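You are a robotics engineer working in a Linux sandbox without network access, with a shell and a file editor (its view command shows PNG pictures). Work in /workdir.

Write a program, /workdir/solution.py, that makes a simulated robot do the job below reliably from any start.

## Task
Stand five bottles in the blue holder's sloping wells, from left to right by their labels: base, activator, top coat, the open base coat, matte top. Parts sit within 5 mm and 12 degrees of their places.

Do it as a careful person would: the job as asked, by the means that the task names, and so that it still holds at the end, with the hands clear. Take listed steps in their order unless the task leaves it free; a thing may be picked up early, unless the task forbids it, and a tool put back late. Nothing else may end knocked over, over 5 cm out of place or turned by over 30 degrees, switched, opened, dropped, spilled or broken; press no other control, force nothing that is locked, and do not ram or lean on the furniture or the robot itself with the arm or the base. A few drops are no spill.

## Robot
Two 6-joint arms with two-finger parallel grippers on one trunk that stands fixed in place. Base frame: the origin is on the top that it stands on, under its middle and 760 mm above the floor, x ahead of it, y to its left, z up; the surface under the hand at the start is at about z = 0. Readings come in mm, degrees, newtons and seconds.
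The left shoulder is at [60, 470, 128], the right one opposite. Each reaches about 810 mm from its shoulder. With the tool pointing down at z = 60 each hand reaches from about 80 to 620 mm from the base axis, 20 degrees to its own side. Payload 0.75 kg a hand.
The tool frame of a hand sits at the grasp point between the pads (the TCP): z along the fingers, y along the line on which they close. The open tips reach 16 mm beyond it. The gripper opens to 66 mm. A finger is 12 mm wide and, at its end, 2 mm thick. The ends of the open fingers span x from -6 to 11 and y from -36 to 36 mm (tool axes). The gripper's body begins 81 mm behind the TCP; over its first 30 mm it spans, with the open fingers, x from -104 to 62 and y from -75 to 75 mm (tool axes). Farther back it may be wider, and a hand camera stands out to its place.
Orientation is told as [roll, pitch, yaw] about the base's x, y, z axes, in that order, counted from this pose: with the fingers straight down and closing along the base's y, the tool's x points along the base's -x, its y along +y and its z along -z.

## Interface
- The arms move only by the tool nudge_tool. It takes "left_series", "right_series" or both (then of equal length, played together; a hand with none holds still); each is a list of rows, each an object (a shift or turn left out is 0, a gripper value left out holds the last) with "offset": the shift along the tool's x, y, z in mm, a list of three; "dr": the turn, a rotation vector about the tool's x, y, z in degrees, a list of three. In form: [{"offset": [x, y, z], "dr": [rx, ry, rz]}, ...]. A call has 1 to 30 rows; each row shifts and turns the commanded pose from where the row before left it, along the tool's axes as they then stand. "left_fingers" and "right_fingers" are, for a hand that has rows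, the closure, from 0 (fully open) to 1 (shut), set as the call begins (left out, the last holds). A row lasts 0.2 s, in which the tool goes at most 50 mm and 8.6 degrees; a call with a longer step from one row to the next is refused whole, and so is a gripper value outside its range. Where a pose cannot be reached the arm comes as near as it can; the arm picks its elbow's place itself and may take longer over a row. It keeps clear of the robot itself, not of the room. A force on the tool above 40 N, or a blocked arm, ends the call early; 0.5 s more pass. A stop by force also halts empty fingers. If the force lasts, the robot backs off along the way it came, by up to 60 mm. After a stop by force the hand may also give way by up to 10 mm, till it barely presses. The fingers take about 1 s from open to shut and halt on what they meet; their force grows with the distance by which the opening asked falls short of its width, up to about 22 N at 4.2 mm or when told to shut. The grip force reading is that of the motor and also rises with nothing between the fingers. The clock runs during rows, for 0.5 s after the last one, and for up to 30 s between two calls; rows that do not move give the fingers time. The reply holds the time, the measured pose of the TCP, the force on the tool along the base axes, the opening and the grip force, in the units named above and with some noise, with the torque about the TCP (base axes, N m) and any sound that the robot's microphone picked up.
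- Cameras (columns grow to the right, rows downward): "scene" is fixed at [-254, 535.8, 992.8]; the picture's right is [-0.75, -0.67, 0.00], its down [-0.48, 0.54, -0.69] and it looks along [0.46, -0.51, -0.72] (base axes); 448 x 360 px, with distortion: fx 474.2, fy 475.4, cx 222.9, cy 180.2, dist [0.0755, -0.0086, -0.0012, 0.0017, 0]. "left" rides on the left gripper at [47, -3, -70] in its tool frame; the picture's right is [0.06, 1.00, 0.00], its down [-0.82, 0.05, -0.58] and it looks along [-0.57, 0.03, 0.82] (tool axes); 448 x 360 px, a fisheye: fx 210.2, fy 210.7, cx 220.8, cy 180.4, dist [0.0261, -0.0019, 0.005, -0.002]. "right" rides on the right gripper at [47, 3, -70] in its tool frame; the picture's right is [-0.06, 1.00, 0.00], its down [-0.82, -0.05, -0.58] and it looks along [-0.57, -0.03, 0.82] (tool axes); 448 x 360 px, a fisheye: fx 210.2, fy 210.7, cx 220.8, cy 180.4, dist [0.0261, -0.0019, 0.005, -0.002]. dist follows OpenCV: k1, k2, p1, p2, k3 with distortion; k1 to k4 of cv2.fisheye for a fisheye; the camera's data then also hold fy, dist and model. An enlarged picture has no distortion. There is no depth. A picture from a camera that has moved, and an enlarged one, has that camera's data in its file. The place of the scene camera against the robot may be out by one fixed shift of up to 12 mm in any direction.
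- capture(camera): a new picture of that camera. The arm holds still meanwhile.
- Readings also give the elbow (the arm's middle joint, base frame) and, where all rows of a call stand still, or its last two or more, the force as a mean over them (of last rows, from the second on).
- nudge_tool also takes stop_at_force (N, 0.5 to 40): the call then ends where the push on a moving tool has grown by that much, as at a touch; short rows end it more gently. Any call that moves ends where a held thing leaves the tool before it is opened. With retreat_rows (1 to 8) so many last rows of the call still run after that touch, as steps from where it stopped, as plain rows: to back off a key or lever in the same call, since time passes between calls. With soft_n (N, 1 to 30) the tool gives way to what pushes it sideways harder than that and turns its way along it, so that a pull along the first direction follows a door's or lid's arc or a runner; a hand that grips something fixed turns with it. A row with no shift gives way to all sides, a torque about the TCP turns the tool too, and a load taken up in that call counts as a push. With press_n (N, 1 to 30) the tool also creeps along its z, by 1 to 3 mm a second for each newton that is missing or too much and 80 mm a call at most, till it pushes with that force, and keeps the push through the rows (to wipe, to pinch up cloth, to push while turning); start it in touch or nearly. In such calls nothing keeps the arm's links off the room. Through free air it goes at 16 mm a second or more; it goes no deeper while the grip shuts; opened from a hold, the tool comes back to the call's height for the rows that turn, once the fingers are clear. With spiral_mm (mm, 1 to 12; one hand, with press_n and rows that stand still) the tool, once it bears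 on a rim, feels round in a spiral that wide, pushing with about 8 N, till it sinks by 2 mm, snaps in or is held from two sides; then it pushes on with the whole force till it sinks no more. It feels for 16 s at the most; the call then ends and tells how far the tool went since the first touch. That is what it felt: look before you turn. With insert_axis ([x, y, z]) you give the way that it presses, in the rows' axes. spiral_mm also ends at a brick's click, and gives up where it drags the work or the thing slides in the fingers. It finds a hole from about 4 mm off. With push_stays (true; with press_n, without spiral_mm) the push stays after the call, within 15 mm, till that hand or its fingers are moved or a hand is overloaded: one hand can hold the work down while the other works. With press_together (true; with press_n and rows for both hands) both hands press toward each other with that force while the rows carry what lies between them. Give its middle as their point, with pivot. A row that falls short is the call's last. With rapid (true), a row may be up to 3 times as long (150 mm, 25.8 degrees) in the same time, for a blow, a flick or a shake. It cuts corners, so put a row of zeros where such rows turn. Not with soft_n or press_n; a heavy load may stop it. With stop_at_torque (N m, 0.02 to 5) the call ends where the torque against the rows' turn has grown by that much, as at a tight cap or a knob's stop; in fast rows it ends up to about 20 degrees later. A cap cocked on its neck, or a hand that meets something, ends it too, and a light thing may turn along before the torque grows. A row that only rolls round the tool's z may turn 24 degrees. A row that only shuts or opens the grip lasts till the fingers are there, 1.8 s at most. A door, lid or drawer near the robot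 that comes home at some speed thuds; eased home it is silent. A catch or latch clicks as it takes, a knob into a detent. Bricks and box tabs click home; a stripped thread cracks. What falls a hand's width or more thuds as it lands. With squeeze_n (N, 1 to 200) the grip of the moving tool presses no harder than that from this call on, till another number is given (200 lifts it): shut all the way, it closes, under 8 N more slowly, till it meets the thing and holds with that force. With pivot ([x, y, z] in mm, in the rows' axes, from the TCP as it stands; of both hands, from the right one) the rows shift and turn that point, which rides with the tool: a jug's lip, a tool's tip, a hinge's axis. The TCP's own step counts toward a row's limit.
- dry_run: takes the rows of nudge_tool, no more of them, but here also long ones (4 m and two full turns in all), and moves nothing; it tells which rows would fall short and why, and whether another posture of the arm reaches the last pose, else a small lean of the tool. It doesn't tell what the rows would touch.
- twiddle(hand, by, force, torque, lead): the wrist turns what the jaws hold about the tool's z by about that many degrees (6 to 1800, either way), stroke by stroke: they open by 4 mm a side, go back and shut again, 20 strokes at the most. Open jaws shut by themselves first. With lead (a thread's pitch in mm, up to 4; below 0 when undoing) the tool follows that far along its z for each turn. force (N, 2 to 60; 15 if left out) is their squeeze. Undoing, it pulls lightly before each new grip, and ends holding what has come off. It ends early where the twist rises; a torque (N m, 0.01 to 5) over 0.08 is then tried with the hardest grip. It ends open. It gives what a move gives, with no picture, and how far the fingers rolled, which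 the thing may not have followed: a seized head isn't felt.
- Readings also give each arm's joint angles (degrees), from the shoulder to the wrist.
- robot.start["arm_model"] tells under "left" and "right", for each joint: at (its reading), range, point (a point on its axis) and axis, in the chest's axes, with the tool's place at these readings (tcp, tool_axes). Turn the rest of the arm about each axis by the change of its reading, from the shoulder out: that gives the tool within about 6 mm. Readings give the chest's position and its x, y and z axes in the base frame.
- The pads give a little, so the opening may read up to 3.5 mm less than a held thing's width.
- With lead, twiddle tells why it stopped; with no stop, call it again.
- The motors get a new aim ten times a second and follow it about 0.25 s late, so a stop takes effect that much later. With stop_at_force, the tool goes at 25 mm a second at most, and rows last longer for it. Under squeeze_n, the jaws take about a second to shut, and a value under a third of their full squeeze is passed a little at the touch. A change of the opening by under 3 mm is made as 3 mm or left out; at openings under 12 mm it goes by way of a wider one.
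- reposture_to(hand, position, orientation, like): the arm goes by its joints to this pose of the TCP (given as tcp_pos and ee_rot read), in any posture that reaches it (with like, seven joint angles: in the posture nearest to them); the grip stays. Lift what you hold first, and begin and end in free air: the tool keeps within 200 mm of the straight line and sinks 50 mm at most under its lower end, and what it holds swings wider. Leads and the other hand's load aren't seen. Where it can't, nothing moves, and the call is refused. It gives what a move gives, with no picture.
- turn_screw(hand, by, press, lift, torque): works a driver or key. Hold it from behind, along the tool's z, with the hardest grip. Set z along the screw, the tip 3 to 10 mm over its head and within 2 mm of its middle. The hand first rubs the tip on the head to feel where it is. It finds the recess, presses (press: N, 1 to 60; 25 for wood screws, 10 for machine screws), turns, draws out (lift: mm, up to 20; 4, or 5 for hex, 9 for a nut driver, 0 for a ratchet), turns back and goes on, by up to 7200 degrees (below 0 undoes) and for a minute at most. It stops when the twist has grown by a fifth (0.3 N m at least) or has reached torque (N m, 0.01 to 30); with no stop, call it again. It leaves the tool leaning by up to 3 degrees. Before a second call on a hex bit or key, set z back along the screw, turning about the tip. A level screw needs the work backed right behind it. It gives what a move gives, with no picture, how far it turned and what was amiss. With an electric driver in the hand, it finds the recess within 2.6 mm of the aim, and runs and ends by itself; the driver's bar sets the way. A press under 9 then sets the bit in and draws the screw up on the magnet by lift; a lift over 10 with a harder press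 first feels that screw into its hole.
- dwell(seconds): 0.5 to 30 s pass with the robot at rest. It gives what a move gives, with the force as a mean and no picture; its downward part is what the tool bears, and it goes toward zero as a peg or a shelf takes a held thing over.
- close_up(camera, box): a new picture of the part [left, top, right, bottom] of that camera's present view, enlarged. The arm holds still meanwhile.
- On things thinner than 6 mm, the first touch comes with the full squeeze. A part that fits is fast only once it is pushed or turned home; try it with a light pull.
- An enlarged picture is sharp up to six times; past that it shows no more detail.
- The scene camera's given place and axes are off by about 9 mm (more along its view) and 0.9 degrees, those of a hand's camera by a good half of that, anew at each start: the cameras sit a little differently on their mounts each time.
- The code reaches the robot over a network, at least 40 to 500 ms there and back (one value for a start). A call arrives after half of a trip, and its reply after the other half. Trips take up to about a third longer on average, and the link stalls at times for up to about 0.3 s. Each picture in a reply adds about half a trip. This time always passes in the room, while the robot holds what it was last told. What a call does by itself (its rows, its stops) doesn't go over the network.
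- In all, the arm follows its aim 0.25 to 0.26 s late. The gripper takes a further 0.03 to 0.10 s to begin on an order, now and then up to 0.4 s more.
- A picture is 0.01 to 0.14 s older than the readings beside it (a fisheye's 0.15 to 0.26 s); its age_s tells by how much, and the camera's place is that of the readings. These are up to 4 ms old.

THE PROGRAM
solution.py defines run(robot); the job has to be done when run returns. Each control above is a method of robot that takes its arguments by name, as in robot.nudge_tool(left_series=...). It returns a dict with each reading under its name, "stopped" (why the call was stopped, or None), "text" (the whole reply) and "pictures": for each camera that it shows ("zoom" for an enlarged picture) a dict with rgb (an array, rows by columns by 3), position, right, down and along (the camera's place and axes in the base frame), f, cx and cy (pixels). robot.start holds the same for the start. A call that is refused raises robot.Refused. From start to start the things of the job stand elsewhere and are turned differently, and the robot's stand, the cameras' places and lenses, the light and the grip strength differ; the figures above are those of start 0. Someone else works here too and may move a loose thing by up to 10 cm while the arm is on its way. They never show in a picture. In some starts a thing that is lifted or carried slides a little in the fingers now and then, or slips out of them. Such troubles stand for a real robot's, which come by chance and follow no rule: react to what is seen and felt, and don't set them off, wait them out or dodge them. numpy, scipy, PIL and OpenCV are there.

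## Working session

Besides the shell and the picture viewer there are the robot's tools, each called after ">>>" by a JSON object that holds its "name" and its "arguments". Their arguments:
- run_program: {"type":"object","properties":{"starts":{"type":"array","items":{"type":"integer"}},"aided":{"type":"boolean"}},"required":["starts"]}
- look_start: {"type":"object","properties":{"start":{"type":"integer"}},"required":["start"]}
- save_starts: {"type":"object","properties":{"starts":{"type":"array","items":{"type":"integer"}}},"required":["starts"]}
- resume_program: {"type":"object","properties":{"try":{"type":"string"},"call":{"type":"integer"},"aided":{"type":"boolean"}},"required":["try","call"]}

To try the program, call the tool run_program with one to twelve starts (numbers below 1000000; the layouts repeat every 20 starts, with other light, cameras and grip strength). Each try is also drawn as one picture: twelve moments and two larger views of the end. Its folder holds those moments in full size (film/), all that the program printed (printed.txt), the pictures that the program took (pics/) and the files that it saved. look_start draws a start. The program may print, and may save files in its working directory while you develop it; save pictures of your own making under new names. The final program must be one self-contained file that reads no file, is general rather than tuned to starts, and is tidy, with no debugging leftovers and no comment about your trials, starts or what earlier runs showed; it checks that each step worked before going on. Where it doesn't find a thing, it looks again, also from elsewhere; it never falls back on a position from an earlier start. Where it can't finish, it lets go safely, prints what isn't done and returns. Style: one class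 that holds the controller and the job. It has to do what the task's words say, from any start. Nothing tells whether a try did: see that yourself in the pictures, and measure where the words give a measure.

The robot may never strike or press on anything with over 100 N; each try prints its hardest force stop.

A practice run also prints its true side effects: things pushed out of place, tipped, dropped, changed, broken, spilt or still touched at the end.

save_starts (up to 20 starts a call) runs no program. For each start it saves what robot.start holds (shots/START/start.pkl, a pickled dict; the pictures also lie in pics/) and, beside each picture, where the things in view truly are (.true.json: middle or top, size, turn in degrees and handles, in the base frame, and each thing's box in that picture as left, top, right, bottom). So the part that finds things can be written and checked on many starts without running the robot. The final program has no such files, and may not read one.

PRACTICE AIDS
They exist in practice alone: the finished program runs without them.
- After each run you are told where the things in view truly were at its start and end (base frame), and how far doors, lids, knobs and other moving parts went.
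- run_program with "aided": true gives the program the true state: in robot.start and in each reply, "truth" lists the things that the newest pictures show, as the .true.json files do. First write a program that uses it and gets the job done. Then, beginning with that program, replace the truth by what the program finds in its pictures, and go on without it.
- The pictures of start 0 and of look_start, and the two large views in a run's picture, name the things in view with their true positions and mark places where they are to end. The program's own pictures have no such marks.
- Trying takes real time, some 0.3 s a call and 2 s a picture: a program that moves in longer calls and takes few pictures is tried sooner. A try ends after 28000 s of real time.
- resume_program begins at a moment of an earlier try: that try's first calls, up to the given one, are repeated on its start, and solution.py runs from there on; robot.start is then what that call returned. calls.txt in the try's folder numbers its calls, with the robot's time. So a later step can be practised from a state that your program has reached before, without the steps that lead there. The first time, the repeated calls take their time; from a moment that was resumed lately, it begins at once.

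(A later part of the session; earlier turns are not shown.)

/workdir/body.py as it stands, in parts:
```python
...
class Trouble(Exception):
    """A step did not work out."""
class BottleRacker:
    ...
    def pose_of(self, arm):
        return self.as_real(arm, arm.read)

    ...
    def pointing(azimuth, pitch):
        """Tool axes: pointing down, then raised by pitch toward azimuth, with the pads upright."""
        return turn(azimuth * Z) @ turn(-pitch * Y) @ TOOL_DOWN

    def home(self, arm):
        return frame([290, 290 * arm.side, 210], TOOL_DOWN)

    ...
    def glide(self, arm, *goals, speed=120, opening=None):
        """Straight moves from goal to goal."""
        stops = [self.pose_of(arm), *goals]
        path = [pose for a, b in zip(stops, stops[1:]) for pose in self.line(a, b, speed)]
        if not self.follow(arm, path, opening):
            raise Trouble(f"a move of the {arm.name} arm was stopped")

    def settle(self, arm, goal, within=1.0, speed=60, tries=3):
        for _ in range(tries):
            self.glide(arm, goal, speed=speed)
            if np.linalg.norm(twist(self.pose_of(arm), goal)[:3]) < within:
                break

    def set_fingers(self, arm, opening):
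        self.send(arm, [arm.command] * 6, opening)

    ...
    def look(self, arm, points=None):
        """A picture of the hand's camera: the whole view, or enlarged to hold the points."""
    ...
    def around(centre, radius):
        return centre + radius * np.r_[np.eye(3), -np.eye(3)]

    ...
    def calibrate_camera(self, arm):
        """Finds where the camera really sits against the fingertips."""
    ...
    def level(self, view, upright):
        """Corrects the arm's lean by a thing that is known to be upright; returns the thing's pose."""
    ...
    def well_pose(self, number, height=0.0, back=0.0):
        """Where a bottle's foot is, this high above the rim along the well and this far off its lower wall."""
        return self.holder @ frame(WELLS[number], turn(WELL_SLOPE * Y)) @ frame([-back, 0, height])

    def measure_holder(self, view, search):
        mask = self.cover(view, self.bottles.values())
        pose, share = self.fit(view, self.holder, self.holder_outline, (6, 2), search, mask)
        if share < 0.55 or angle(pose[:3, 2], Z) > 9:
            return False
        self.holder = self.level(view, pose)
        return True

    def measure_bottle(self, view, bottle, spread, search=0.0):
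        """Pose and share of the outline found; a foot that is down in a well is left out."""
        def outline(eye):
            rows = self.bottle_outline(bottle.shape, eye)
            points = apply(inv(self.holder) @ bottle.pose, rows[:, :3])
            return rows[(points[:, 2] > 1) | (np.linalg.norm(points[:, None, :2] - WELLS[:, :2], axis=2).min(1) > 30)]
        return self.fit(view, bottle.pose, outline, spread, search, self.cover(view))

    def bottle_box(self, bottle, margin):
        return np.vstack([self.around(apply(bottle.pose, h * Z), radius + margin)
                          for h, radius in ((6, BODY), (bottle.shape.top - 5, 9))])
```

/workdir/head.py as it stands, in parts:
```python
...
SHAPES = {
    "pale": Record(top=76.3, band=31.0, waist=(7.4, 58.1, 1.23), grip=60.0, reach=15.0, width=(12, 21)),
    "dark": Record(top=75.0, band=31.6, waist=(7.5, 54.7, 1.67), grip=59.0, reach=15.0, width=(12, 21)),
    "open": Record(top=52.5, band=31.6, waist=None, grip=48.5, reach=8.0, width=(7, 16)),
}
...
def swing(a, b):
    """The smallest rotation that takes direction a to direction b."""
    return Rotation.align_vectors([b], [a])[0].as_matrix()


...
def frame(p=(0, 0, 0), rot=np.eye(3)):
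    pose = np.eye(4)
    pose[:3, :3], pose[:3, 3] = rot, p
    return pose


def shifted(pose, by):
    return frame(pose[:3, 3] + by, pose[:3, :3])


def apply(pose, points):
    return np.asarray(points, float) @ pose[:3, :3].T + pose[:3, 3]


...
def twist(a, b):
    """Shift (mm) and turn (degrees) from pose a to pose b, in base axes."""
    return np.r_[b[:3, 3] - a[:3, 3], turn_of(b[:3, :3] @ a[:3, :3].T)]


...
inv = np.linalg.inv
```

View /workdir/runs/008_start3/film.png

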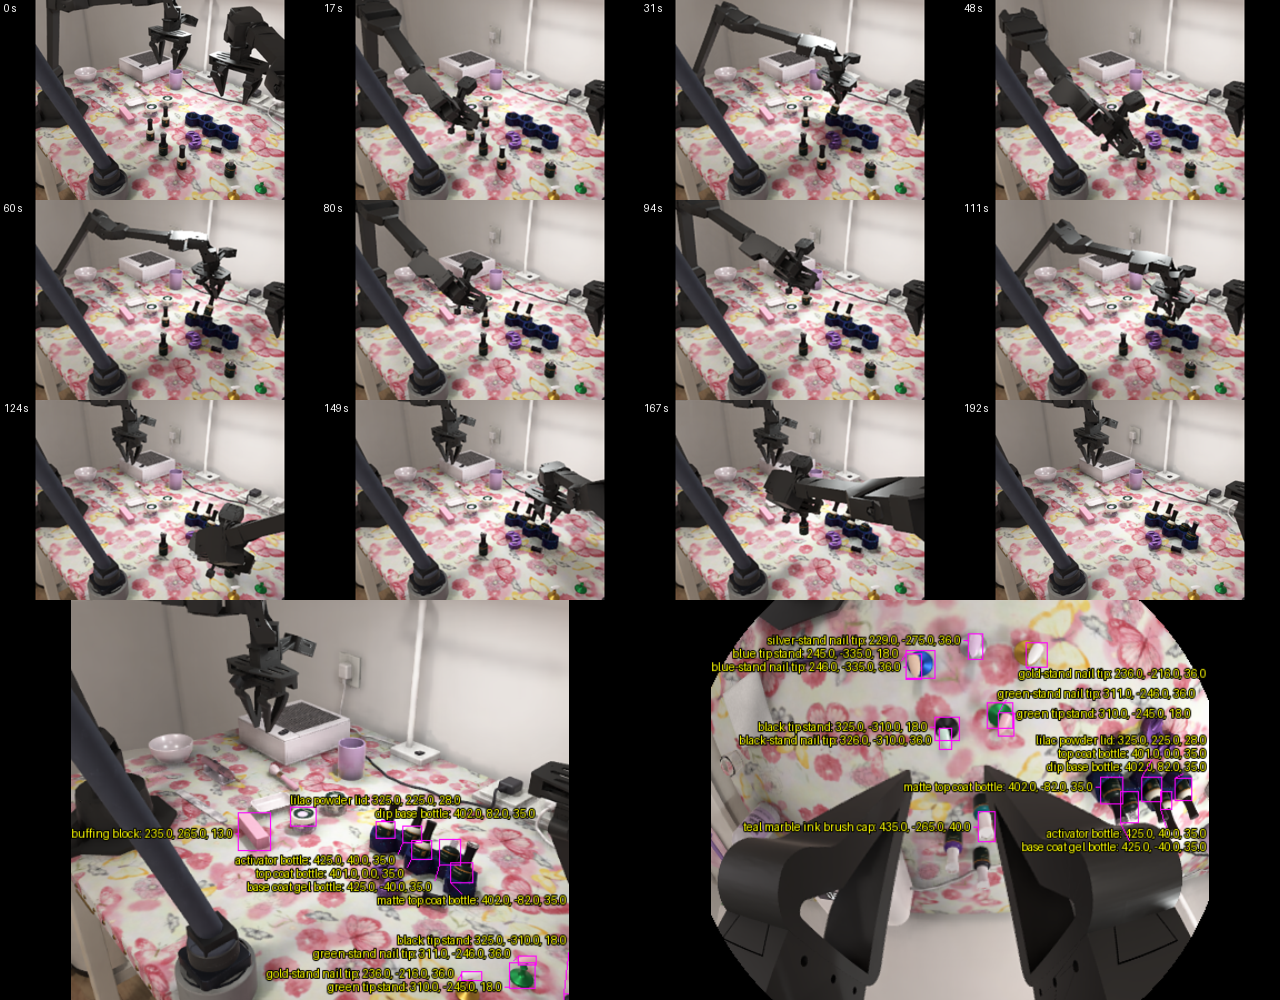

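```bash
cd /workdir && cat > exp2.py <<'E'
def exp(J,robot):
    T={t['name']:t for t in robot.start['truth']}
    def upd():
        for t in robot.log[-1][2].get('truth',[]): T[t['name']]=t
    L,R=J.arms
    for a in J.arms:
        J.glide(a,J.home(a),speed=200); J.calibrate_camera(a); print(a.name,'mount',twist(a.given_mount,a.mount))
    J.holder=frame([412,0,30])
    for nm,arm,shape,k,az,spin in [('dip base bottle',L,'pale',0,10,0),('activator bottle',L,'pale',1,-20,-10),('top coat bottle',L,'pale',2,10,0),('base coat gel bottle',R,'open',3,10,10),('matte top coat bottle',R,'dark',4,20,0)]:
      other=R if arm is L else L
      J.glide(other,J.home(other),speed=200)
      try:
        b=J.bottles[nm]=Record(shape=SHAPES[shape],pose=frame([*T[nm]['centre'][:2],0])); al=42
        def grasp(back):
            Rg=swing(Z,b.pose[:3,2])@J.pointing(az,al)
            return frame(apply(b.pose,b.shape.grip*Z),Rg)@frame([0,0,b.shape.reach-16-back])
        print('==',nm)
        J.glide(arm,shifted(grasp(70),50*Z),grasp(70),speed=200,opening=50)
        for back,nxt,search in((70,30,25),(30,0,6),(0,None,4)):
            v=J.look(arm,J.bottle_box(b,search+3)); pose,sh=J.measure_bottle(v,b,(6,3),search)
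            if sh<.5:
                J.look(arm); old=T[nm]; upd(); raise Trouble(f'NOTFOUND at {back} {old} {T[nm]}')
            b.pose=J.level(v,pose)
            if nxt is not None: J.settle(arm,grasp(nxt))
        J.set_fingers(arm,0)
        held=inv(J.pose_of(arm))@b.pose
        def inhand(tag):
            nonlocal held
            b.pose=J.pose_of(arm)@held
            v=J.look(arm,np.r_[J.bottle_box(b,6),J.around(b.pose[:3,3],45)])
            b.pose=start=J.pose_of(arm)@held
            pose,sh=J.measure_bottle(v,b,(3,3),3)
            if sh<.6:
                for d in (6,12,18,24):
                    b.pose=start@frame([0,0,-d]); p,s=J.measure_bottle(v,b,(3,3),3)
                    if s>sh: pose,sh=p,s
            if sh<.4:
                J.look(arm); upd(); raise Trouble(f'LOST {tag} gap {arm.gap} {T[nm]}')
            rel=inv(start)@pose
            if np.linalg.norm(rel[:3,3])>4: print('  SLID',tag,rel[:3,3],np.degrees(rel[:2,2]),'share',sh,'gap',arm.gap)
            b.pose=pose; held=inv(J.pose_of(arm))@b.pose
            return v
        inhand('closed')
        J.glide(arm,shifted(J.pose_of(arm),90*Z),speed=80); inhand('lifted')
        def at(h,back):
            w=J.well_pose(k,h,back)
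            want=w[:3,:3]@J.pointing(spin,al)
            Rt=swing(want@held[:3,2],w[:3,2])@want
            return frame(w[:3,3]-Rt@held[:3,3],Rt)
        J.glide(arm,shifted(at(30,2),[-40,0,35]),at(30,2),speed=120)
        for h,back,search in((12,2,25),(2,1.5,3),(-8,0,3),(-16,0,3)):
            v=inhand(f'before {h}'); ok=J.measure_holder(v,search); b.pose=J.pose_of(arm)@held
            if not ok and h>0: upd(); raise Trouble(f"HOLDER {T['hexagon bottle holder']}")
            J.settle(arm,at(h,back),speed=30,tries=1 if h<5 else 2)
        J.set_fingers(arm,arm.gap+16)
        J.glide(arm,J.pose_of(arm)@frame([0,0,-45]),speed=60)
        J.glide(arm,shifted(J.pose_of(arm),[-40,0,50]),speed=150)
      except Trouble as e:
        print('  TROUBLE',e)
        J.glide(arm,shifted(J.pose_of(arm),50*Z),speed=150); J.look(arm); upd(); print(T[nm])
        break
    for a in J.arms: J.glide(a,J.home(a),speed=200)
E
sed "s/^        print('     fit'.*$//" dev1.py > dev2.py; cat head.py body.py dev2.py exp2.py > solution.py; python3 -c "import solution"
```

```text
(no output)
```

>>> {"name": "run_program", "arguments": {"starts": [23,43,63,83,103,123,143,163,183,203,223,243], "aided": true}}

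```text
start 23: the program crashed; ended at 0 s after 0 calls; force stops 0; side effects: none; picture: runs/009_start23/film.png
truly, at the start (base frame, mm): dip base bottle middle [223.0, 107.0, 26.0], turned -56.0 degrees; activator bottle middle [209.0, -54.0, 26.0], turned -89.0 degrees; top coat bottle middle [314.0, 133.0, 26.0], turned -70.0 degrees; base coat gel bottle middle [290.0, -162.0, 26.0], turned -82.0 degrees; matte top coat bottle middle [209.0, 25.0, 26.0], turned -62.0 degrees; top coat brush cap middle [314.0, 133.0, 42.0], turned -70.0 degrees; dip base brush cap middle [223.0, 107.0, 42.0], turned -56.0 degrees; lilac powder lid middle [325.0, 225.0, 28.0], turned -75.0 degrees; activator brush cap middle [209.0, -54.0, 42.0], turned -89.0 degrees; lilac powder jar middle [325.0, 225.0, 15.0], turned -75.0 degrees; white powder lid middle [415.0, 235.0, 28.0], turned -65.0 degrees; matte top coat brush cap middle [209.0, 25.0, 40.0], turned -62.0 degrees; white powder jar middle [415.0, 235.0, 15.0], turned -65.0 degrees; buffing block middle [235.0, 265.0, 13.0], turned -102.0 degrees; glitter finger rest middle [319.0, 2.0, 11.0], turned -90.0 degrees; gold-stand nail tip middle [236.0, -216.0, 36.0], turned -28.0 degrees
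truly, at the end (base frame, mm): dip base bottle middle [223.0, 107.0, 26.0], turned -56.0 degrees; activator bottle middle [209.0, -54.0, 26.0], turned -89.0 degrees; top coat bottle middle [314.0, 133.0, 26.0], turned -70.0 degrees; base coat gel bottle middle [290.0, -162.0, 26.0], turned -82.0 degrees; matte top coat bottle middle [209.0, 25.0, 26.0], turned -62.0 degrees; top coat brush cap middle [314.0, 133.0, 42.0], turned -70.0 degrees; dip base brush cap middle [223.0, 107.0, 42.0], turned -56.0 degrees; lilac powder lid middle [325.0, 225.0, 28.0], turned -75.0 degrees; activator brush cap middle [209.0, -54.0, 42.0], turned -89.0 degrees; lilac powder jar middle [325.0, 225.0, 15.0], turned -75.0 degrees; white powder lid middle [415.0, 235.0, 28.0], turned -65.0 degrees; matte top coat brush cap middle [209.0, 25.0, 40.0], turned -62.0 degrees; white powder jar middle [415.0, 235.0, 15.0], turned -65.0 degrees; buffing block middle [235.0, 265.0, 13.0], turned -102.0 degrees; glitter finger rest middle [319.0, 2.0, 11.0], turned -90.0 degrees; gold-stand nail tip middle [236.0, -216.0, 36.0], turned -28.0 degrees
Traceback (most recent call last):
KeyError: 'run'

start 43: the program crashed; ended at 0 s after 0 calls; force stops 0; side effects: none; picture: runs/009_start43/film.png
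truly, at the start (base frame, mm): dip base bottle middle [223.0, 107.0, 26.0], turned -56.0 degrees; activator bottle middle [209.0, -54.0, 26.0], turned -89.0 degrees; top coat bottle middle [314.0, 133.0, 26.0], turned -70.0 degrees; base coat gel bottle middle [290.0, -162.0, 26.0], turned -82.0 degrees; matte top coat bottle middle [209.0, 25.0, 26.0], turned -62.0 degrees; top coat brush cap middle [314.0, 133.0, 42.0], turned -70.0 degrees; dip base brush cap middle [223.0, 107.0, 42.0], turned -56.0 degrees; lilac powder lid middle [325.0, 225.0, 28.0], turned -75.0 degrees; base coat gel brush cap middle [334.0, -64.0, 9.0], turned 25.0 degrees; activator brush cap middle [209.0, -54.0, 42.0], turned -89.0 degrees; green-stand nail tip middle [311.0, -246.0, 36.0], turned -20.0 degrees; matte top coat brush cap middle [209.0, 25.0, 40.0], turned -62.0 degrees; lilac powder jar middle [325.0, 225.0, 15.0], turned -75.0 degrees; gold-stand nail tip middle [236.0, -216.0, 36.0], turned -28.0 degrees; white powder lid middle [415.0, 235.0, 28.0], turned -65.0 degrees; teal marble ink brush cap middle [435.0, -265.0, 40.0], turned -115.0 degrees
truly, at the end (base frame, mm): dip base bottle middle [223.0, 107.0, 26.0], turned -56.0 degrees; activator bottle middle [209.0, -54.0, 26.0], turned -89.0 degrees; top coat bottle middle [314.0, 133.0, 26.0], turned -70.0 degrees; base coat gel bottle middle [290.0, -162.0, 26.0], turned -82.0 degrees; matte top coat bottle middle [209.0, 25.0, 26.0], turned -62.0 degrees; top coat brush cap middle [314.0, 133.0, 42.0], turned -70.0 degrees; dip base brush cap middle [223.0, 107.0, 42.0], turned -56.0 degrees; lilac powder lid middle [325.0, 225.0, 28.0], turned -75.0 degrees; base coat gel brush cap middle [334.0,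 -64.0, 9.0], turned 25.0 degrees; activator brush cap middle [209.0, -54.0, 42.0], turned -89.0 degrees; green-stand nail tip middle [311.0, -246.0, 36.0], turned -20.0 degrees; matte top coat brush cap middle [209.0, 25.0, 40.0], turned -62.0 degrees; lilac powder jar middle [325.0, 225.0, 15.0], turned -75.0 degrees; gold-stand nail tip middle [236.0, -216.0, 36.0], turned -28.0 degrees; white powder lid middle [415.0, 235.0, 28.0], turned -65.0 degrees; teal marble ink brush cap middle [435.0, -265.0, 40.0], turned -115.0 degrees
Traceback (most recent call last):
KeyError: 'run'

start 63: the program crashed; ended at 0 s after 0 calls; force stops 0; side effects: none; picture: runs/009_start63/film.png
truly, at the start (base frame, mm): dip base bottle middle [223.0, 107.0, 26.0], turned -56.0 degrees; activator bottle middle [209.0, -54.0, 26.0], turned -89.0 degrees; top coat bottle middle [314.0, 134.0, 26.0], turned -70.0 degrees; base coat gel bottle middle [290.0, -161.0, 26.0], turned -82.0 degrees; matte top coat bottle middle [209.0, 25.0, 26.0], turned -62.0 degrees; top coat brush cap middle [314.0, 134.0, 42.0], turned -70.0 degrees; lilac powder lid middle [325.0, 225.0, 28.0], turned -75.0 degrees; white powder lid middle [415.0, 235.0, 28.0], turned -65.0 degrees; lilac powder jar middle [325.0, 225.0, 15.0], turned -75.0 degrees; white powder jar middle [415.0, 235.0, 15.0], turned -65.0 degrees; activator brush cap middle [209.0, -54.0, 42.0], turned -89.0 degrees; dip base brush cap middle [223.0, 107.0, 42.0], turned -56.0 degrees; base coat gel brush cap middle [334.0, -64.0, 9.0], turned 25.0 degrees; green-stand nail tip middle [311.0, -245.0, 36.0], turned -20.0 degrees; gold-stand nail tip middle [236.0, -216.0, 36.0], turned -28.0 degrees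; dip tray middle [325.0, 325.0, 8.0], turned -10.0 degrees
truly, at the end (base frame, mm): dip base bottle middle [223.0, 107.0, 26.0], turned -56.0 degrees; activator bottle middle [209.0, -54.0, 26.0], turned -89.0 degrees; top coat bottle middle [314.0, 134.0, 26.0], turned -70.0 degrees; base coat gel bottle middle [290.0, -161.0, 26.0], turned -82.0 degrees; matte top coat bottle middle [209.0, 25.0, 26.0], turned -62.0 degrees; top coat brush cap middle [314.0, 134.0, 42.0], turned -70.0 degrees; lilac powder lid middle [325.0, 225.0, 28.0], turned -75.0 degrees; white powder lid middle [415.0, 235.0, 28.0], turned -65.0 degrees; lilac powder jar middle [325.0, 225.0, 15.0], turned -75.0 degrees; white powder jar middle [415.0, 235.0, 15.0], turned -65.0 degrees; activator brush cap middle [209.0, -54.0, 42.0], turned -89.0 degrees; dip base brush cap middle [223.0, 107.0, 42.0], turned -56.0 degrees; base coat gel brush cap middle [334.0, -64.0, 9.0], turned 25.0 degrees; green-stand nail tip middle [311.0, -245.0, 36.0], turned -20.0 degrees; gold-stand nail tip middle [236.0, -216.0, 36.0], turned -28.0 degrees; dip tray middle [325.0, 325.0, 8.0], turned -10.0 degrees
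Traceback (most recent call last):
KeyError: 'run'

start 83: the program crashed; ended at 0 s after 0 calls; force stops 0; side effects: none; picture: runs/009_start83/film.png
truly, at the start (base frame, mm): dip base bottle middle [223.0, 107.0, 26.0], turned -56.0 degrees; activator bottle middle [209.0, -54.0, 26.0], turned -89.0 degrees; top coat bottle middle [314.0, 133.0, 26.0], turned -70.0 degrees; base coat gel bottle middle [290.0, -162.0, 26.0], turned -82.0 degrees; matte top coat bottle middle [209.0, 25.0, 26.0], turned -62.0 degrees; top coat brush cap middle [314.0, 133.0, 42.0], turned -70.0 degrees; dip base brush cap middle [223.0, 107.0, 42.0], turned -56.0 degrees; activator brush cap middle [209.0, -54.0, 42.0], turned -89.0 degrees; lilac powder lid middle [325.0, 225.0, 28.0], turned -75.0 degrees; matte top coat brush cap middle [209.0, 25.0, 40.0], turned -62.0 degrees; lilac powder jar middle [325.0, 225.0, 15.0], turned -75.0 degrees; white powder lid middle [415.0, 235.0, 28.0], turned -65.0 degrees; base coat gel brush cap middle [334.0, -64.0, 9.0], turned 25.0 degrees; gold-stand nail tip middle [236.0, -216.0, 36.0], turned -28.0 degrees; glitter finger rest middle [319.0, 2.0, 11.0], turned -90.0 degrees; white powder jar middle [415.0, 235.0, 15.0], turned -65.0 degrees
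truly, at the end (base frame, mm): dip base bottle middle [223.0, 107.0, 26.0], turned -56.0 degrees; activator bottle middle [209.0, -54.0, 26.0], turned -89.0 degrees; top coat bottle middle [314.0, 133.0, 26.0], turned -70.0 degrees; base coat gel bottle middle [290.0, -162.0, 26.0], turned -82.0 degrees; matte top coat bottle middle [209.0, 25.0, 26.0], turned -62.0 degrees; top coat brush cap middle [314.0, 133.0, 42.0], turned -70.0 degrees; dip base brush cap middle [223.0, 107.0, 42.0], turned -56.0 degrees; activator brush cap middle [209.0, -54.0, 42.0], turned -89.0 degrees; lilac powder lid middle [325.0, 225.0, 28.0], turned -75.0 degrees; matte top coat brush cap middle [209.0, 25.0, 40.0], turned -62.0 degrees; lilac powder jar middle [325.0, 225.0, 15.0], turned -75.0 degrees; white powder lid middle [415.0, 235.0, 28.0], turned -65.0 degrees; base coat gel brush cap middle [334.0, -64.0, 9.0], turned 25.0 degrees; gold-stand nail tip middle [236.0, -216.0, 36.0], turned -28.0 degrees; glitter finger rest middle [319.0, 2.0, 11.0], turned -90.0 degrees; white powder jar middle [415.0, 235.0, 15.0], turned -65.0 degrees
Traceback (most recent call last):
KeyError: 'run'

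start 103: the program crashed; ended at 0 s after 0 calls; force stops 0; side effects: none; picture: runs/009_start103/film.png
truly, at the start (base frame, mm): dip base bottle middle [223.0, 107.0, 26.0], turned -56.0 degrees; activator bottle middle [209.0, -54.0, 26.0], turned -89.0 degrees; top coat bottle middle [314.0, 133.0, 26.0], turned -70.0 degrees; base coat gel bottle middle [290.0, -162.0, 26.0], turned -82.0 degrees; matte top coat bottle middle [209.0, 25.0, 26.0], turned -62.0 degrees; top coat brush cap middle [314.0, 133.0, 42.0], turned -70.0 degrees; dip base brush cap middle [223.0, 107.0, 42.0], turned -56.0 degrees; activator brush cap middle [209.0, -54.0, 42.0], turned -89.0 degrees; lilac powder lid middle [325.0, 225.0, 28.0], turned -75.0 degrees; matte top coat brush cap middle [209.0, 25.0, 40.0], turned -62.0 degrees; lilac powder jar middle [325.0, 225.0, 15.0], turned -75.0 degrees; white powder lid middle [415.0, 235.0, 28.0], turned -65.0 degrees; base coat gel brush cap middle [334.0, -64.0, 9.0], turned 25.0 degrees; glitter finger rest middle [319.0, 2.0, 11.0], turned -90.0 degrees; gold-stand nail tip middle [236.0, -216.0, 36.0], turned -28.0 degrees; white powder jar middle [415.0, 235.0, 15.0], turned -65.0 degrees
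truly, at the end (base frame, mm): dip base bottle middle [223.0, 107.0, 26.0], turned -56.0 degrees; activator bottle middle [209.0, -54.0, 26.0], turned -89.0 degrees; top coat bottle middle [314.0, 133.0, 26.0], turned -70.0 degrees; base coat gel bottle middle [290.0, -162.0, 26.0], turned -82.0 degrees; matte top coat bottle middle [209.0, 25.0, 26.0], turned -62.0 degrees; top coat brush cap middle [314.0, 133.0, 42.0], turned -70.0 degrees; dip base brush cap middle [223.0, 107.0, 42.0], turned -56.0 degrees; activator brush cap middle [209.0, -54.0, 42.0], turned -89.0 degrees; lilac powder lid middle [325.0, 225.0, 28.0], turned -75.0 degrees; matte top coat brush cap middle [209.0, 25.0, 40.0], turned -62.0 degrees; lilac powder jar middle [325.0, 225.0, 15.0], turned -75.0 degrees; white powder lid middle [415.0, 235.0, 28.0], turned -65.0 degrees; base coat gel brush cap middle [334.0, -64.0, 9.0], turned 25.0 degrees; glitter finger rest middle [319.0, 2.0, 11.0], turned -90.0 degrees; gold-stand nail tip middle [236.0, -216.0, 36.0], turned -28.0 degrees; white powder jar middle [415.0, 235.0, 15.0], turned -65.0 degrees
Traceback (most recent call last):
KeyError: 'run'

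start 123: the program crashed; ended at 0 s after 0 calls; force stops 0; side effects: none; picture: runs/009_start123/film.png
truly, at the start (base frame, mm): dip base bottle middle [223.0, 107.0, 26.0], turned -56.0 degrees; activator bottle middle [209.0, -54.0, 26.0], turned -89.0 degrees; top coat bottle middle [314.0, 133.0, 26.0], turned -70.0 degrees; base coat gel bottle middle [290.0, -162.0, 26.0], turned -82.0 degrees; matte top coat bottle middle [209.0, 25.0, 26.0], turned -62.0 degrees; top coat brush cap middle [314.0, 133.0, 42.0], turned -70.0 degrees; dip base brush cap middle [223.0, 107.0, 42.0], turned -56.0 degrees; green-stand nail tip middle [311.0, -246.0, 36.0], turned -20.0 degrees; lilac powder lid middle [325.0, 225.0, 28.0], turned -75.0 degrees; gold-stand nail tip middle [236.0, -216.0, 36.0], turned -28.0 degrees; activator brush cap middle [209.0, -54.0, 42.0], turned -89.0 degrees; lilac powder jar middle [325.0, 225.0, 15.0], turned -75.0 degrees; base coat gel brush cap middle [334.0, -64.0, 9.0], turned 25.0 degrees; teal marble ink brush cap middle [435.0, -265.0, 40.0], turned -115.0 degrees; matte top coat brush cap middle [209.0, 25.0, 40.0], turned -62.0 degrees; green tip stand middle [310.0, -245.0, 18.0], turned -20.0 degrees
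truly, at the end (base frame, mm): dip base bottle middle [223.0, 107.0, 26.0], turned -56.0 degrees; activator bottle middle [209.0, -54.0, 26.0], turned -89.0 degrees; top coat bottle middle [314.0, 133.0, 26.0], turned -70.0 degrees; base coat gel bottle middle [290.0, -162.0, 26.0], turned -82.0 degrees; matte top coat bottle middle [209.0, 25.0, 26.0], turned -62.0 degrees; top coat brush cap middle [314.0, 133.0, 42.0], turned -70.0 degrees; dip base brush cap middle [223.0, 107.0, 42.0], turned -56.0 degrees; green-stand nail tip middle [311.0, -246.0, 36.0], turned -20.0 degrees; lilac powder lid middle [325.0, 225.0, 28.0], turned -75.0 degrees; gold-stand nail tip middle [236.0, -216.0, 36.0], turned -28.0 degrees; activator brush cap middle [209.0, -54.0, 42.0], turned -89.0 degrees; lilac powder jar middle [325.0, 225.0, 15.0], turned -75.0 degrees; base coat gel brush cap middle [334.0, -64.0, 9.0], turned 25.0 degrees; teal marble ink brush cap middle [435.0, -265.0, 40.0], turned -115.0 degrees; matte top coat brush cap middle [209.0, 25.0, 40.0], turned -62.0 degrees; green tip stand middle [310.0, -245.0, 18.0], turned -20.0 degrees
Traceback (most recent call last):
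KeyError: 'run'

start 143: the program crashed; ended at 0 s after 0 calls; force stops 0; side effects: none; picture: runs/009_start143/film.png
truly, at the start (base frame, mm): dip base bottle middle [223.0, 107.0, 26.0], turned -56.0 degrees; activator bottle middle [209.0, -54.0, 26.0], turned -89.0 degrees; top coat bottle middle [314.0, 133.0, 26.0], turned -70.0 degrees; base coat gel bottle middle [290.0, -162.0, 26.0], turned -82.0 degrees; matte top coat bottle middle [209.0, 25.0, 26.0], turned -62.0 degrees; top coat brush cap middle [314.0, 133.0, 42.0], turned -70.0 degrees; dip base brush cap middle [223.0, 107.0, 42.0], turned -56.0 degrees; green-stand nail tip middle [311.0, -246.0, 36.0], turned -20.0 degrees; gold-stand nail tip middle [236.0, -216.0, 36.0], turned -28.0 degrees; activator brush cap middle [209.0, -54.0, 42.0], turned -89.0 degrees; lilac powder lid middle [325.0, 225.0, 28.0], turned -75.0 degrees; base coat gel brush cap middle [334.0, -64.0, 9.0], turned 25.0 degrees; teal marble ink brush cap middle [435.0, -265.0, 40.0], turned -115.0 degrees; green tip stand middle [310.0, -245.0, 18.0], turned -20.0 degrees; lilac powder jar middle [325.0, 225.0, 15.0], turned -75.0 degrees; gold tip stand middle [235.0, -215.0, 18.0], turned -28.0 degrees
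truly, at the end (base frame, mm): dip base bottle middle [223.0, 107.0, 26.0], turned -56.0 degrees; activator bottle middle [209.0, -54.0, 26.0], turned -89.0 degrees; top coat bottle middle [314.0, 133.0, 26.0], turned -70.0 degrees; base coat gel bottle middle [290.0, -162.0, 26.0], turned -82.0 degrees; matte top coat bottle middle [209.0, 25.0, 26.0], turned -62.0 degrees; top coat brush cap middle [314.0, 133.0, 42.0], turned -70.0 degrees; dip base brush cap middle [223.0, 107.0, 42.0], turned -56.0 degrees; green-stand nail tip middle [311.0, -246.0, 36.0], turned -20.0 degrees; gold-stand nail tip middle [236.0, -216.0, 36.0], turned -28.0 degrees; activator brush cap middle [209.0, -54.0, 42.0], turned -89.0 degrees; lilac powder lid middle [325.0, 225.0, 28.0], turned -75.0 degrees; base coat gel brush cap middle [334.0, -64.0, 9.0], turned 25.0 degrees; teal marble ink brush cap middle [435.0, -265.0, 40.0], turned -115.0 degrees; green tip stand middle [310.0, -245.0, 18.0], turned -20.0 degrees; lilac powder jar middle [325.0, 225.0, 15.0], turned -75.0 degrees; gold tip stand middle [235.0, -215.0, 18.0], turned -28.0 degrees
Traceback (most recent call last):
KeyError: 'run'

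start 163: the program crashed; ended at 0 s after 0 calls; force stops 0; side effects: none; picture: runs/009_start163/film.png
truly, at the start (base frame, mm): dip base bottle middle [223.0, 107.0, 26.0], turned -56.0 degrees; activator bottle middle [209.0, -54.0, 26.0], turned -89.0 degrees; top coat bottle middle [314.0, 133.0, 26.0], turned -70.0 degrees; base coat gel bottle middle [290.0, -162.0, 26.0], turned -82.0 degrees; matte top coat bottle middle [209.0, 25.0, 26.0], turned -62.0 degrees; top coat brush cap middle [314.0, 133.0, 42.0], turned -70.0 degrees; dip base brush cap middle [223.0, 107.0, 42.0], turned -56.0 degrees; lilac powder lid middle [325.0, 225.0, 28.0], turned -75.0 degrees; matte top coat brush cap middle [209.0, 25.0, 40.0], turned -62.0 degrees; lilac powder jar middle [325.0, 225.0, 15.0], turned -75.0 degrees; white powder lid middle [415.0, 235.0, 28.0], turned -65.0 degrees; glitter finger rest middle [319.0, 2.0, 11.0], turned -90.0 degrees; hexagon bottle holder middle [412.0, 0.0, 15.0], turned -90.0 degrees; white powder jar middle [415.0, 235.0, 15.0], turned -65.0 degrees; activator brush cap middle [209.0, -54.0, 42.0], turned -89.0 degrees; green-stand nail tip middle [311.0, -246.0, 36.0], turned -20.0 degrees
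truly, at the end (base frame, mm): dip base bottle middle [223.0, 107.0, 26.0], turned -56.0 degrees; activator bottle middle [209.0, -54.0, 26.0], turned -89.0 degrees; top coat bottle middle [314.0, 133.0, 26.0], turned -70.0 degrees; base coat gel bottle middle [290.0, -162.0, 26.0], turned -82.0 degrees; matte top coat bottle middle [209.0, 25.0, 26.0], turned -62.0 degrees; top coat brush cap middle [314.0, 133.0, 42.0], turned -70.0 degrees; dip base brush cap middle [223.0, 107.0, 42.0], turned -56.0 degrees; lilac powder lid middle [325.0, 225.0, 28.0], turned -75.0 degrees; matte top coat brush cap middle [209.0, 25.0, 40.0], turned -62.0 degrees; lilac powder jar middle [325.0, 225.0, 15.0], turned -75.0 degrees; white powder lid middle [415.0, 235.0, 28.0], turned -65.0 degrees; glitter finger rest middle [319.0, 2.0, 11.0], turned -90.0 degrees; hexagon bottle holder middle [412.0, 0.0, 15.0], turned -90.0 degrees; white powder jar middle [415.0, 235.0, 15.0], turned -65.0 degrees; activator brush cap middle [209.0, -54.0, 42.0], turned -89.0 degrees; green-stand nail tip middle [311.0, -246.0, 36.0], turned -20.0 degrees
Traceback (most recent call last):
KeyError: 'run'

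start 183: the program crashed; ended at 0 s after 0 calls; force stops 0; side effects: none; picture: runs/009_start183/film.png
truly, at the start (base frame, mm): dip base bottle middle [223.0, 107.0, 26.0], turned -56.0 degrees; activator bottle middle [209.0, -54.0, 26.0], turned -89.0 degrees; top coat bottle middle [314.0, 133.0, 26.0], turned -70.0 degrees; base coat gel bottle middle [290.0, -162.0, 26.0], turned -82.0 degrees; matte top coat bottle middle [209.0, 25.0, 26.0], turned -62.0 degrees; activator brush cap middle [209.0, -54.0, 42.0], turned -89.0 degrees; top coat brush cap middle [314.0, 133.0, 42.0], turned -70.0 degrees; dip base brush cap middle [223.0, 107.0, 42.0], turned -56.0 degrees; matte top coat brush cap middle [209.0, 25.0, 40.0], turned -62.0 degrees; lilac powder lid middle [325.0, 225.0, 28.0], turned -75.0 degrees; gold-stand nail tip middle [236.0, -216.0, 36.0], turned -28.0 degrees; base coat gel brush cap middle [334.0, -64.0, 9.0], turned 25.0 degrees; lilac powder jar middle [325.0, 225.0, 15.0], turned -75.0 degrees; glitter finger rest middle [319.0, 2.0, 11.0], turned -90.0 degrees; green-stand nail tip middle [311.0, -246.0, 36.0], turned -20.0 degrees; white powder lid middle [415.0, 235.0, 28.0], turned -65.0 degrees
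truly, at the end (base frame, mm): dip base bottle middle [223.0, 107.0, 26.0], turned -56.0 degrees; activator bottle middle [209.0, -54.0, 26.0], turned -89.0 degrees; top coat bottle middle [314.0, 133.0, 26.0], turned -70.0 degrees; base coat gel bottle middle [290.0, -162.0, 26.0], turned -82.0 degrees; matte top coat bottle middle [209.0, 25.0, 26.0], turned -62.0 degrees; activator brush cap middle [209.0, -54.0, 42.0], turned -89.0 degrees; top coat brush cap middle [314.0, 133.0, 42.0], turned -70.0 degrees; dip base brush cap middle [223.0, 107.0, 42.0], turned -56.0 degrees; matte top coat brush cap middle [209.0, 25.0, 40.0], turned -62.0 degrees; lilac powder lid middle [325.0, 225.0, 28.0], turned -75.0 degrees; gold-stand nail tip middle [236.0, -216.0, 36.0], turned -28.0 degrees; base coat gel brush cap middle [334.0, -64.0, 9.0], turned 25.0 degrees; lilac powder jar middle [325.0, 225.0, 15.0], turned -75.0 degrees; glitter finger rest middle [319.0, 2.0, 11.0], turned -90.0 degrees; green-stand nail tip middle [311.0, -246.0, 36.0], turned -20.0 degrees; white powder lid middle [415.0, 235.0, 28.0], turned -65.0 degrees
Traceback (most recent call last):
KeyError: 'run'

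start 203: the program crashed; ended at 0 s after 0 calls; force stops 0; side effects: none; picture: runs/009_start203/film.png
truly, at the start (base frame, mm): dip base bottle middle [223.0, 107.0, 26.0], turned -56.0 degrees; activator bottle middle [209.0, -54.0, 26.0], turned -89.0 degrees; top coat bottle middle [314.0, 133.0, 26.0], turned -70.0 degrees; base coat gel bottle middle [290.0, -162.0, 26.0], turned -82.0 degrees; matte top coat bottle middle [209.0, 25.0, 26.0], turned -62.0 degrees; top coat brush cap middle [314.0, 133.0, 42.0], turned -70.0 degrees; dip base brush cap middle [223.0, 107.0, 42.0], turned -56.0 degrees; green-stand nail tip middle [311.0, -246.0, 36.0], turned -20.0 degrees; gold-stand nail tip middle [236.0, -216.0, 36.0], turned -28.0 degrees; lilac powder lid middle [325.0, 225.0, 28.0], turned -75.0 degrees; activator brush cap middle [209.0, -54.0, 42.0], turned -89.0 degrees; matte top coat brush cap middle [209.0, 25.0, 40.0], turned -62.0 degrees; teal marble ink brush cap middle [435.0, -265.0, 40.0], turned -115.0 degrees; base coat gel brush cap middle [334.0, -64.0, 9.0], turned 25.0 degrees; green tip stand middle [310.0, -245.0, 18.0], turned -20.0 degrees; lilac powder jar middle [325.0, 225.0, 15.0], turned -75.0 degrees
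truly, at the end (base frame, mm): dip base bottle middle [223.0, 107.0, 26.0], turned -56.0 degrees; activator bottle middle [209.0, -54.0, 26.0], turned -89.0 degrees; top coat bottle middle [314.0, 133.0, 26.0], turned -70.0 degrees; base coat gel bottle middle [290.0, -162.0, 26.0], turned -82.0 degrees; matte top coat bottle middle [209.0, 25.0, 26.0], turned -62.0 degrees; top coat brush cap middle [314.0, 133.0, 42.0], turned -70.0 degrees; dip base brush cap middle [223.0, 107.0, 42.0], turned -56.0 degrees; green-stand nail tip middle [311.0, -246.0, 36.0], turned -20.0 degrees; gold-stand nail tip middle [236.0, -216.0, 36.0], turned -28.0 degrees; lilac powder lid middle [325.0, 225.0, 28.0], turned -75.0 degrees; activator brush cap middle [209.0, -54.0, 42.0], turned -89.0 degrees; matte top coat brush cap middle [209.0, 25.0, 40.0], turned -62.0 degrees; teal marble ink brush cap middle [435.0, -265.0, 40.0], turned -115.0 degrees; base coat gel brush cap middle [334.0, -64.0, 9.0], turned 25.0 degrees; green tip stand middle [310.0, -245.0, 18.0], turned -20.0 degrees; lilac powder jar middle [325.0, 225.0, 15.0], turned -75.0 degrees
Traceback (most recent call last):
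KeyError: 'run'

start 223: the program crashed; ended at 0 s after 0 calls; force stops 0; side effects: none; picture: runs/009_start223/film.png
truly, at the start (base frame, mm): dip base bottle middle [223.0, 107.0, 26.0], turned -56.0 degrees; activator bottle middle [209.0, -54.0, 26.0], turned -89.0 degrees; top coat bottle middle [314.0, 133.0, 26.0], turned -70.0 degrees; base coat gel bottle middle [290.0, -162.0, 26.0], turned -82.0 degrees; matte top coat bottle middle [209.0, 25.0, 26.0], turned -62.0 degrees; top coat brush cap middle [314.0, 133.0, 42.0], turned -70.0 degrees; dip base brush cap middle [223.0, 107.0, 42.0], turned -56.0 degrees; lilac powder lid middle [325.0, 225.0, 28.0], turned -75.0 degrees; activator brush cap middle [209.0, -54.0, 42.0], turned -89.0 degrees; green-stand nail tip middle [311.0, -246.0, 36.0], turned -20.0 degrees; base coat gel brush cap middle [334.0, -64.0, 9.0], turned 25.0 degrees; gold-stand nail tip middle [236.0, -216.0, 36.0], turned -28.0 degrees; teal marble ink brush cap middle [435.0, -265.0, 40.0], turned -115.0 degrees; lilac powder jar middle [325.0, 225.0, 15.0], turned -75.0 degrees; matte top coat brush cap middle [209.0, 25.0, 40.0], turned -62.0 degrees; white powder lid middle [415.0, 235.0, 28.0], turned -65.0 degrees
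truly, at the end (base frame, mm): dip base bottle middle [223.0, 107.0, 26.0], turned -56.0 degrees; activator bottle middle [209.0, -54.0, 26.0], turned -89.0 degrees; top coat bottle middle [314.0, 133.0, 26.0], turned -70.0 degrees; base coat gel bottle middle [290.0, -162.0, 26.0], turned -82.0 degrees; matte top coat bottle middle [209.0, 25.0, 26.0], turned -62.0 degrees; top coat brush cap middle [314.0, 133.0, 42.0], turned -70.0 degrees; dip base brush cap middle [223.0, 107.0, 42.0], turned -56.0 degrees; lilac powder lid middle [325.0, 225.0, 28.0], turned -75.0 degrees; activator brush cap middle [209.0, -54.0, 42.0], turned -89.0 degrees; green-stand nail tip middle [311.0, -246.0, 36.0], turned -20.0 degrees; base coat gel brush cap middle [334.0, -64.0, 9.0], turned 25.0 degrees; gold-stand nail tip middle [236.0, -216.0, 36.0], turned -28.0 degrees; teal marble ink brush cap middle [435.0, -265.0, 40.0], turned -115.0 degrees; lilac powder jar middle [325.0, 225.0, 15.0], turned -75.0 degrees; matte top coat brush cap middle [209.0, 25.0, 40.0], turned -62.0 degrees; white powder lid middle [415.0, 235.0, 28.0], turned -65.0 degrees
Traceback (most recent call last):
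KeyError: 'run'

start 243: the program crashed; ended at 0 s after 0 calls; force stops 0; side effects: none; picture: runs/009_start243/film.png
truly, at the start (base frame, mm): dip base bottle middle [223.0, 107.0, 26.0], turned -56.0 degrees; activator bottle middle [209.0, -54.0, 26.0], turned -89.0 degrees; top coat bottle middle [314.0, 133.0, 26.0], turned -70.0 degrees; base coat gel bottle middle [290.0, -162.0, 26.0], turned -82.0 degrees; matte top coat bottle middle [209.0, 25.0, 26.0], turned -62.0 degrees; top coat brush cap middle [314.0, 133.0, 42.0], turned -70.0 degrees; dip base brush cap middle [223.0, 107.0, 42.0], turned -56.0 degrees; green-stand nail tip middle [311.0, -246.0, 36.0], turned -20.0 degrees; lilac powder lid middle [325.0, 225.0, 28.0], turned -75.0 degrees; gold-stand nail tip middle [236.0, -216.0, 36.0], turned -28.0 degrees; activator brush cap middle [209.0, -54.0, 42.0], turned -89.0 degrees; base coat gel brush cap middle [334.0, -64.0, 9.0], turned 25.0 degrees; lilac powder jar middle [325.0, 225.0, 15.0], turned -75.0 degrees; teal marble ink brush cap middle [435.0, -265.0, 40.0], turned -115.0 degrees; matte top coat brush cap middle [209.0, 25.0, 40.0], turned -62.0 degrees; green tip stand middle [310.0, -245.0, 18.0], turned -20.0 degrees
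truly, at the end (base frame, mm): dip base bottle middle [223.0, 107.0, 26.0], turned -56.0 degrees; activator bottle middle [209.0, -54.0, 26.0], turned -89.0 degrees; top coat bottle middle [314.0, 133.0, 26.0], turned -70.0 degrees; base coat gel bottle middle [290.0, -162.0, 26.0], turned -82.0 degrees; matte top coat bottle middle [209.0, 25.0, 26.0], turned -62.0 degrees; top coat brush cap middle [314.0, 133.0, 42.0], turned -70.0 degrees; dip base brush cap middle [223.0, 107.0, 42.0], turned -56.0 degrees; green-stand nail tip middle [311.0, -246.0, 36.0], turned -20.0 degrees; lilac powder lid middle [325.0, 225.0, 28.0], turned -75.0 degrees; gold-stand nail tip middle [236.0, -216.0, 36.0], turned -28.0 degrees; activator brush cap middle [209.0, -54.0, 42.0], turned -89.0 degrees; base coat gel brush cap middle [334.0, -64.0, 9.0], turned 25.0 degrees; lilac powder jar middle [325.0, 225.0, 15.0], turned -75.0 degrees; teal marble ink brush cap middle [435.0, -265.0, 40.0], turned -115.0 degrees; matte top coat brush cap middle [209.0, 25.0, 40.0], turned -62.0 degrees; green tip stand middle [310.0, -245.0, 18.0], turned -20.0 degrees
Traceback (most recent call last):
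KeyError: 'run'
```

```bash
cd /workdir && head -4 exp1.py >> dev2.py && cat head.py body.py dev2.py exp2.py > solution.py; python3 -c "import solution; print(solution.run)"; python3 -m pyflakes solution.py 2>&1 | head; rm -rf runs/009_*
```

```text
<function run at 0x7f93e85be3e0>
python3.13: No module named pyflakes
```

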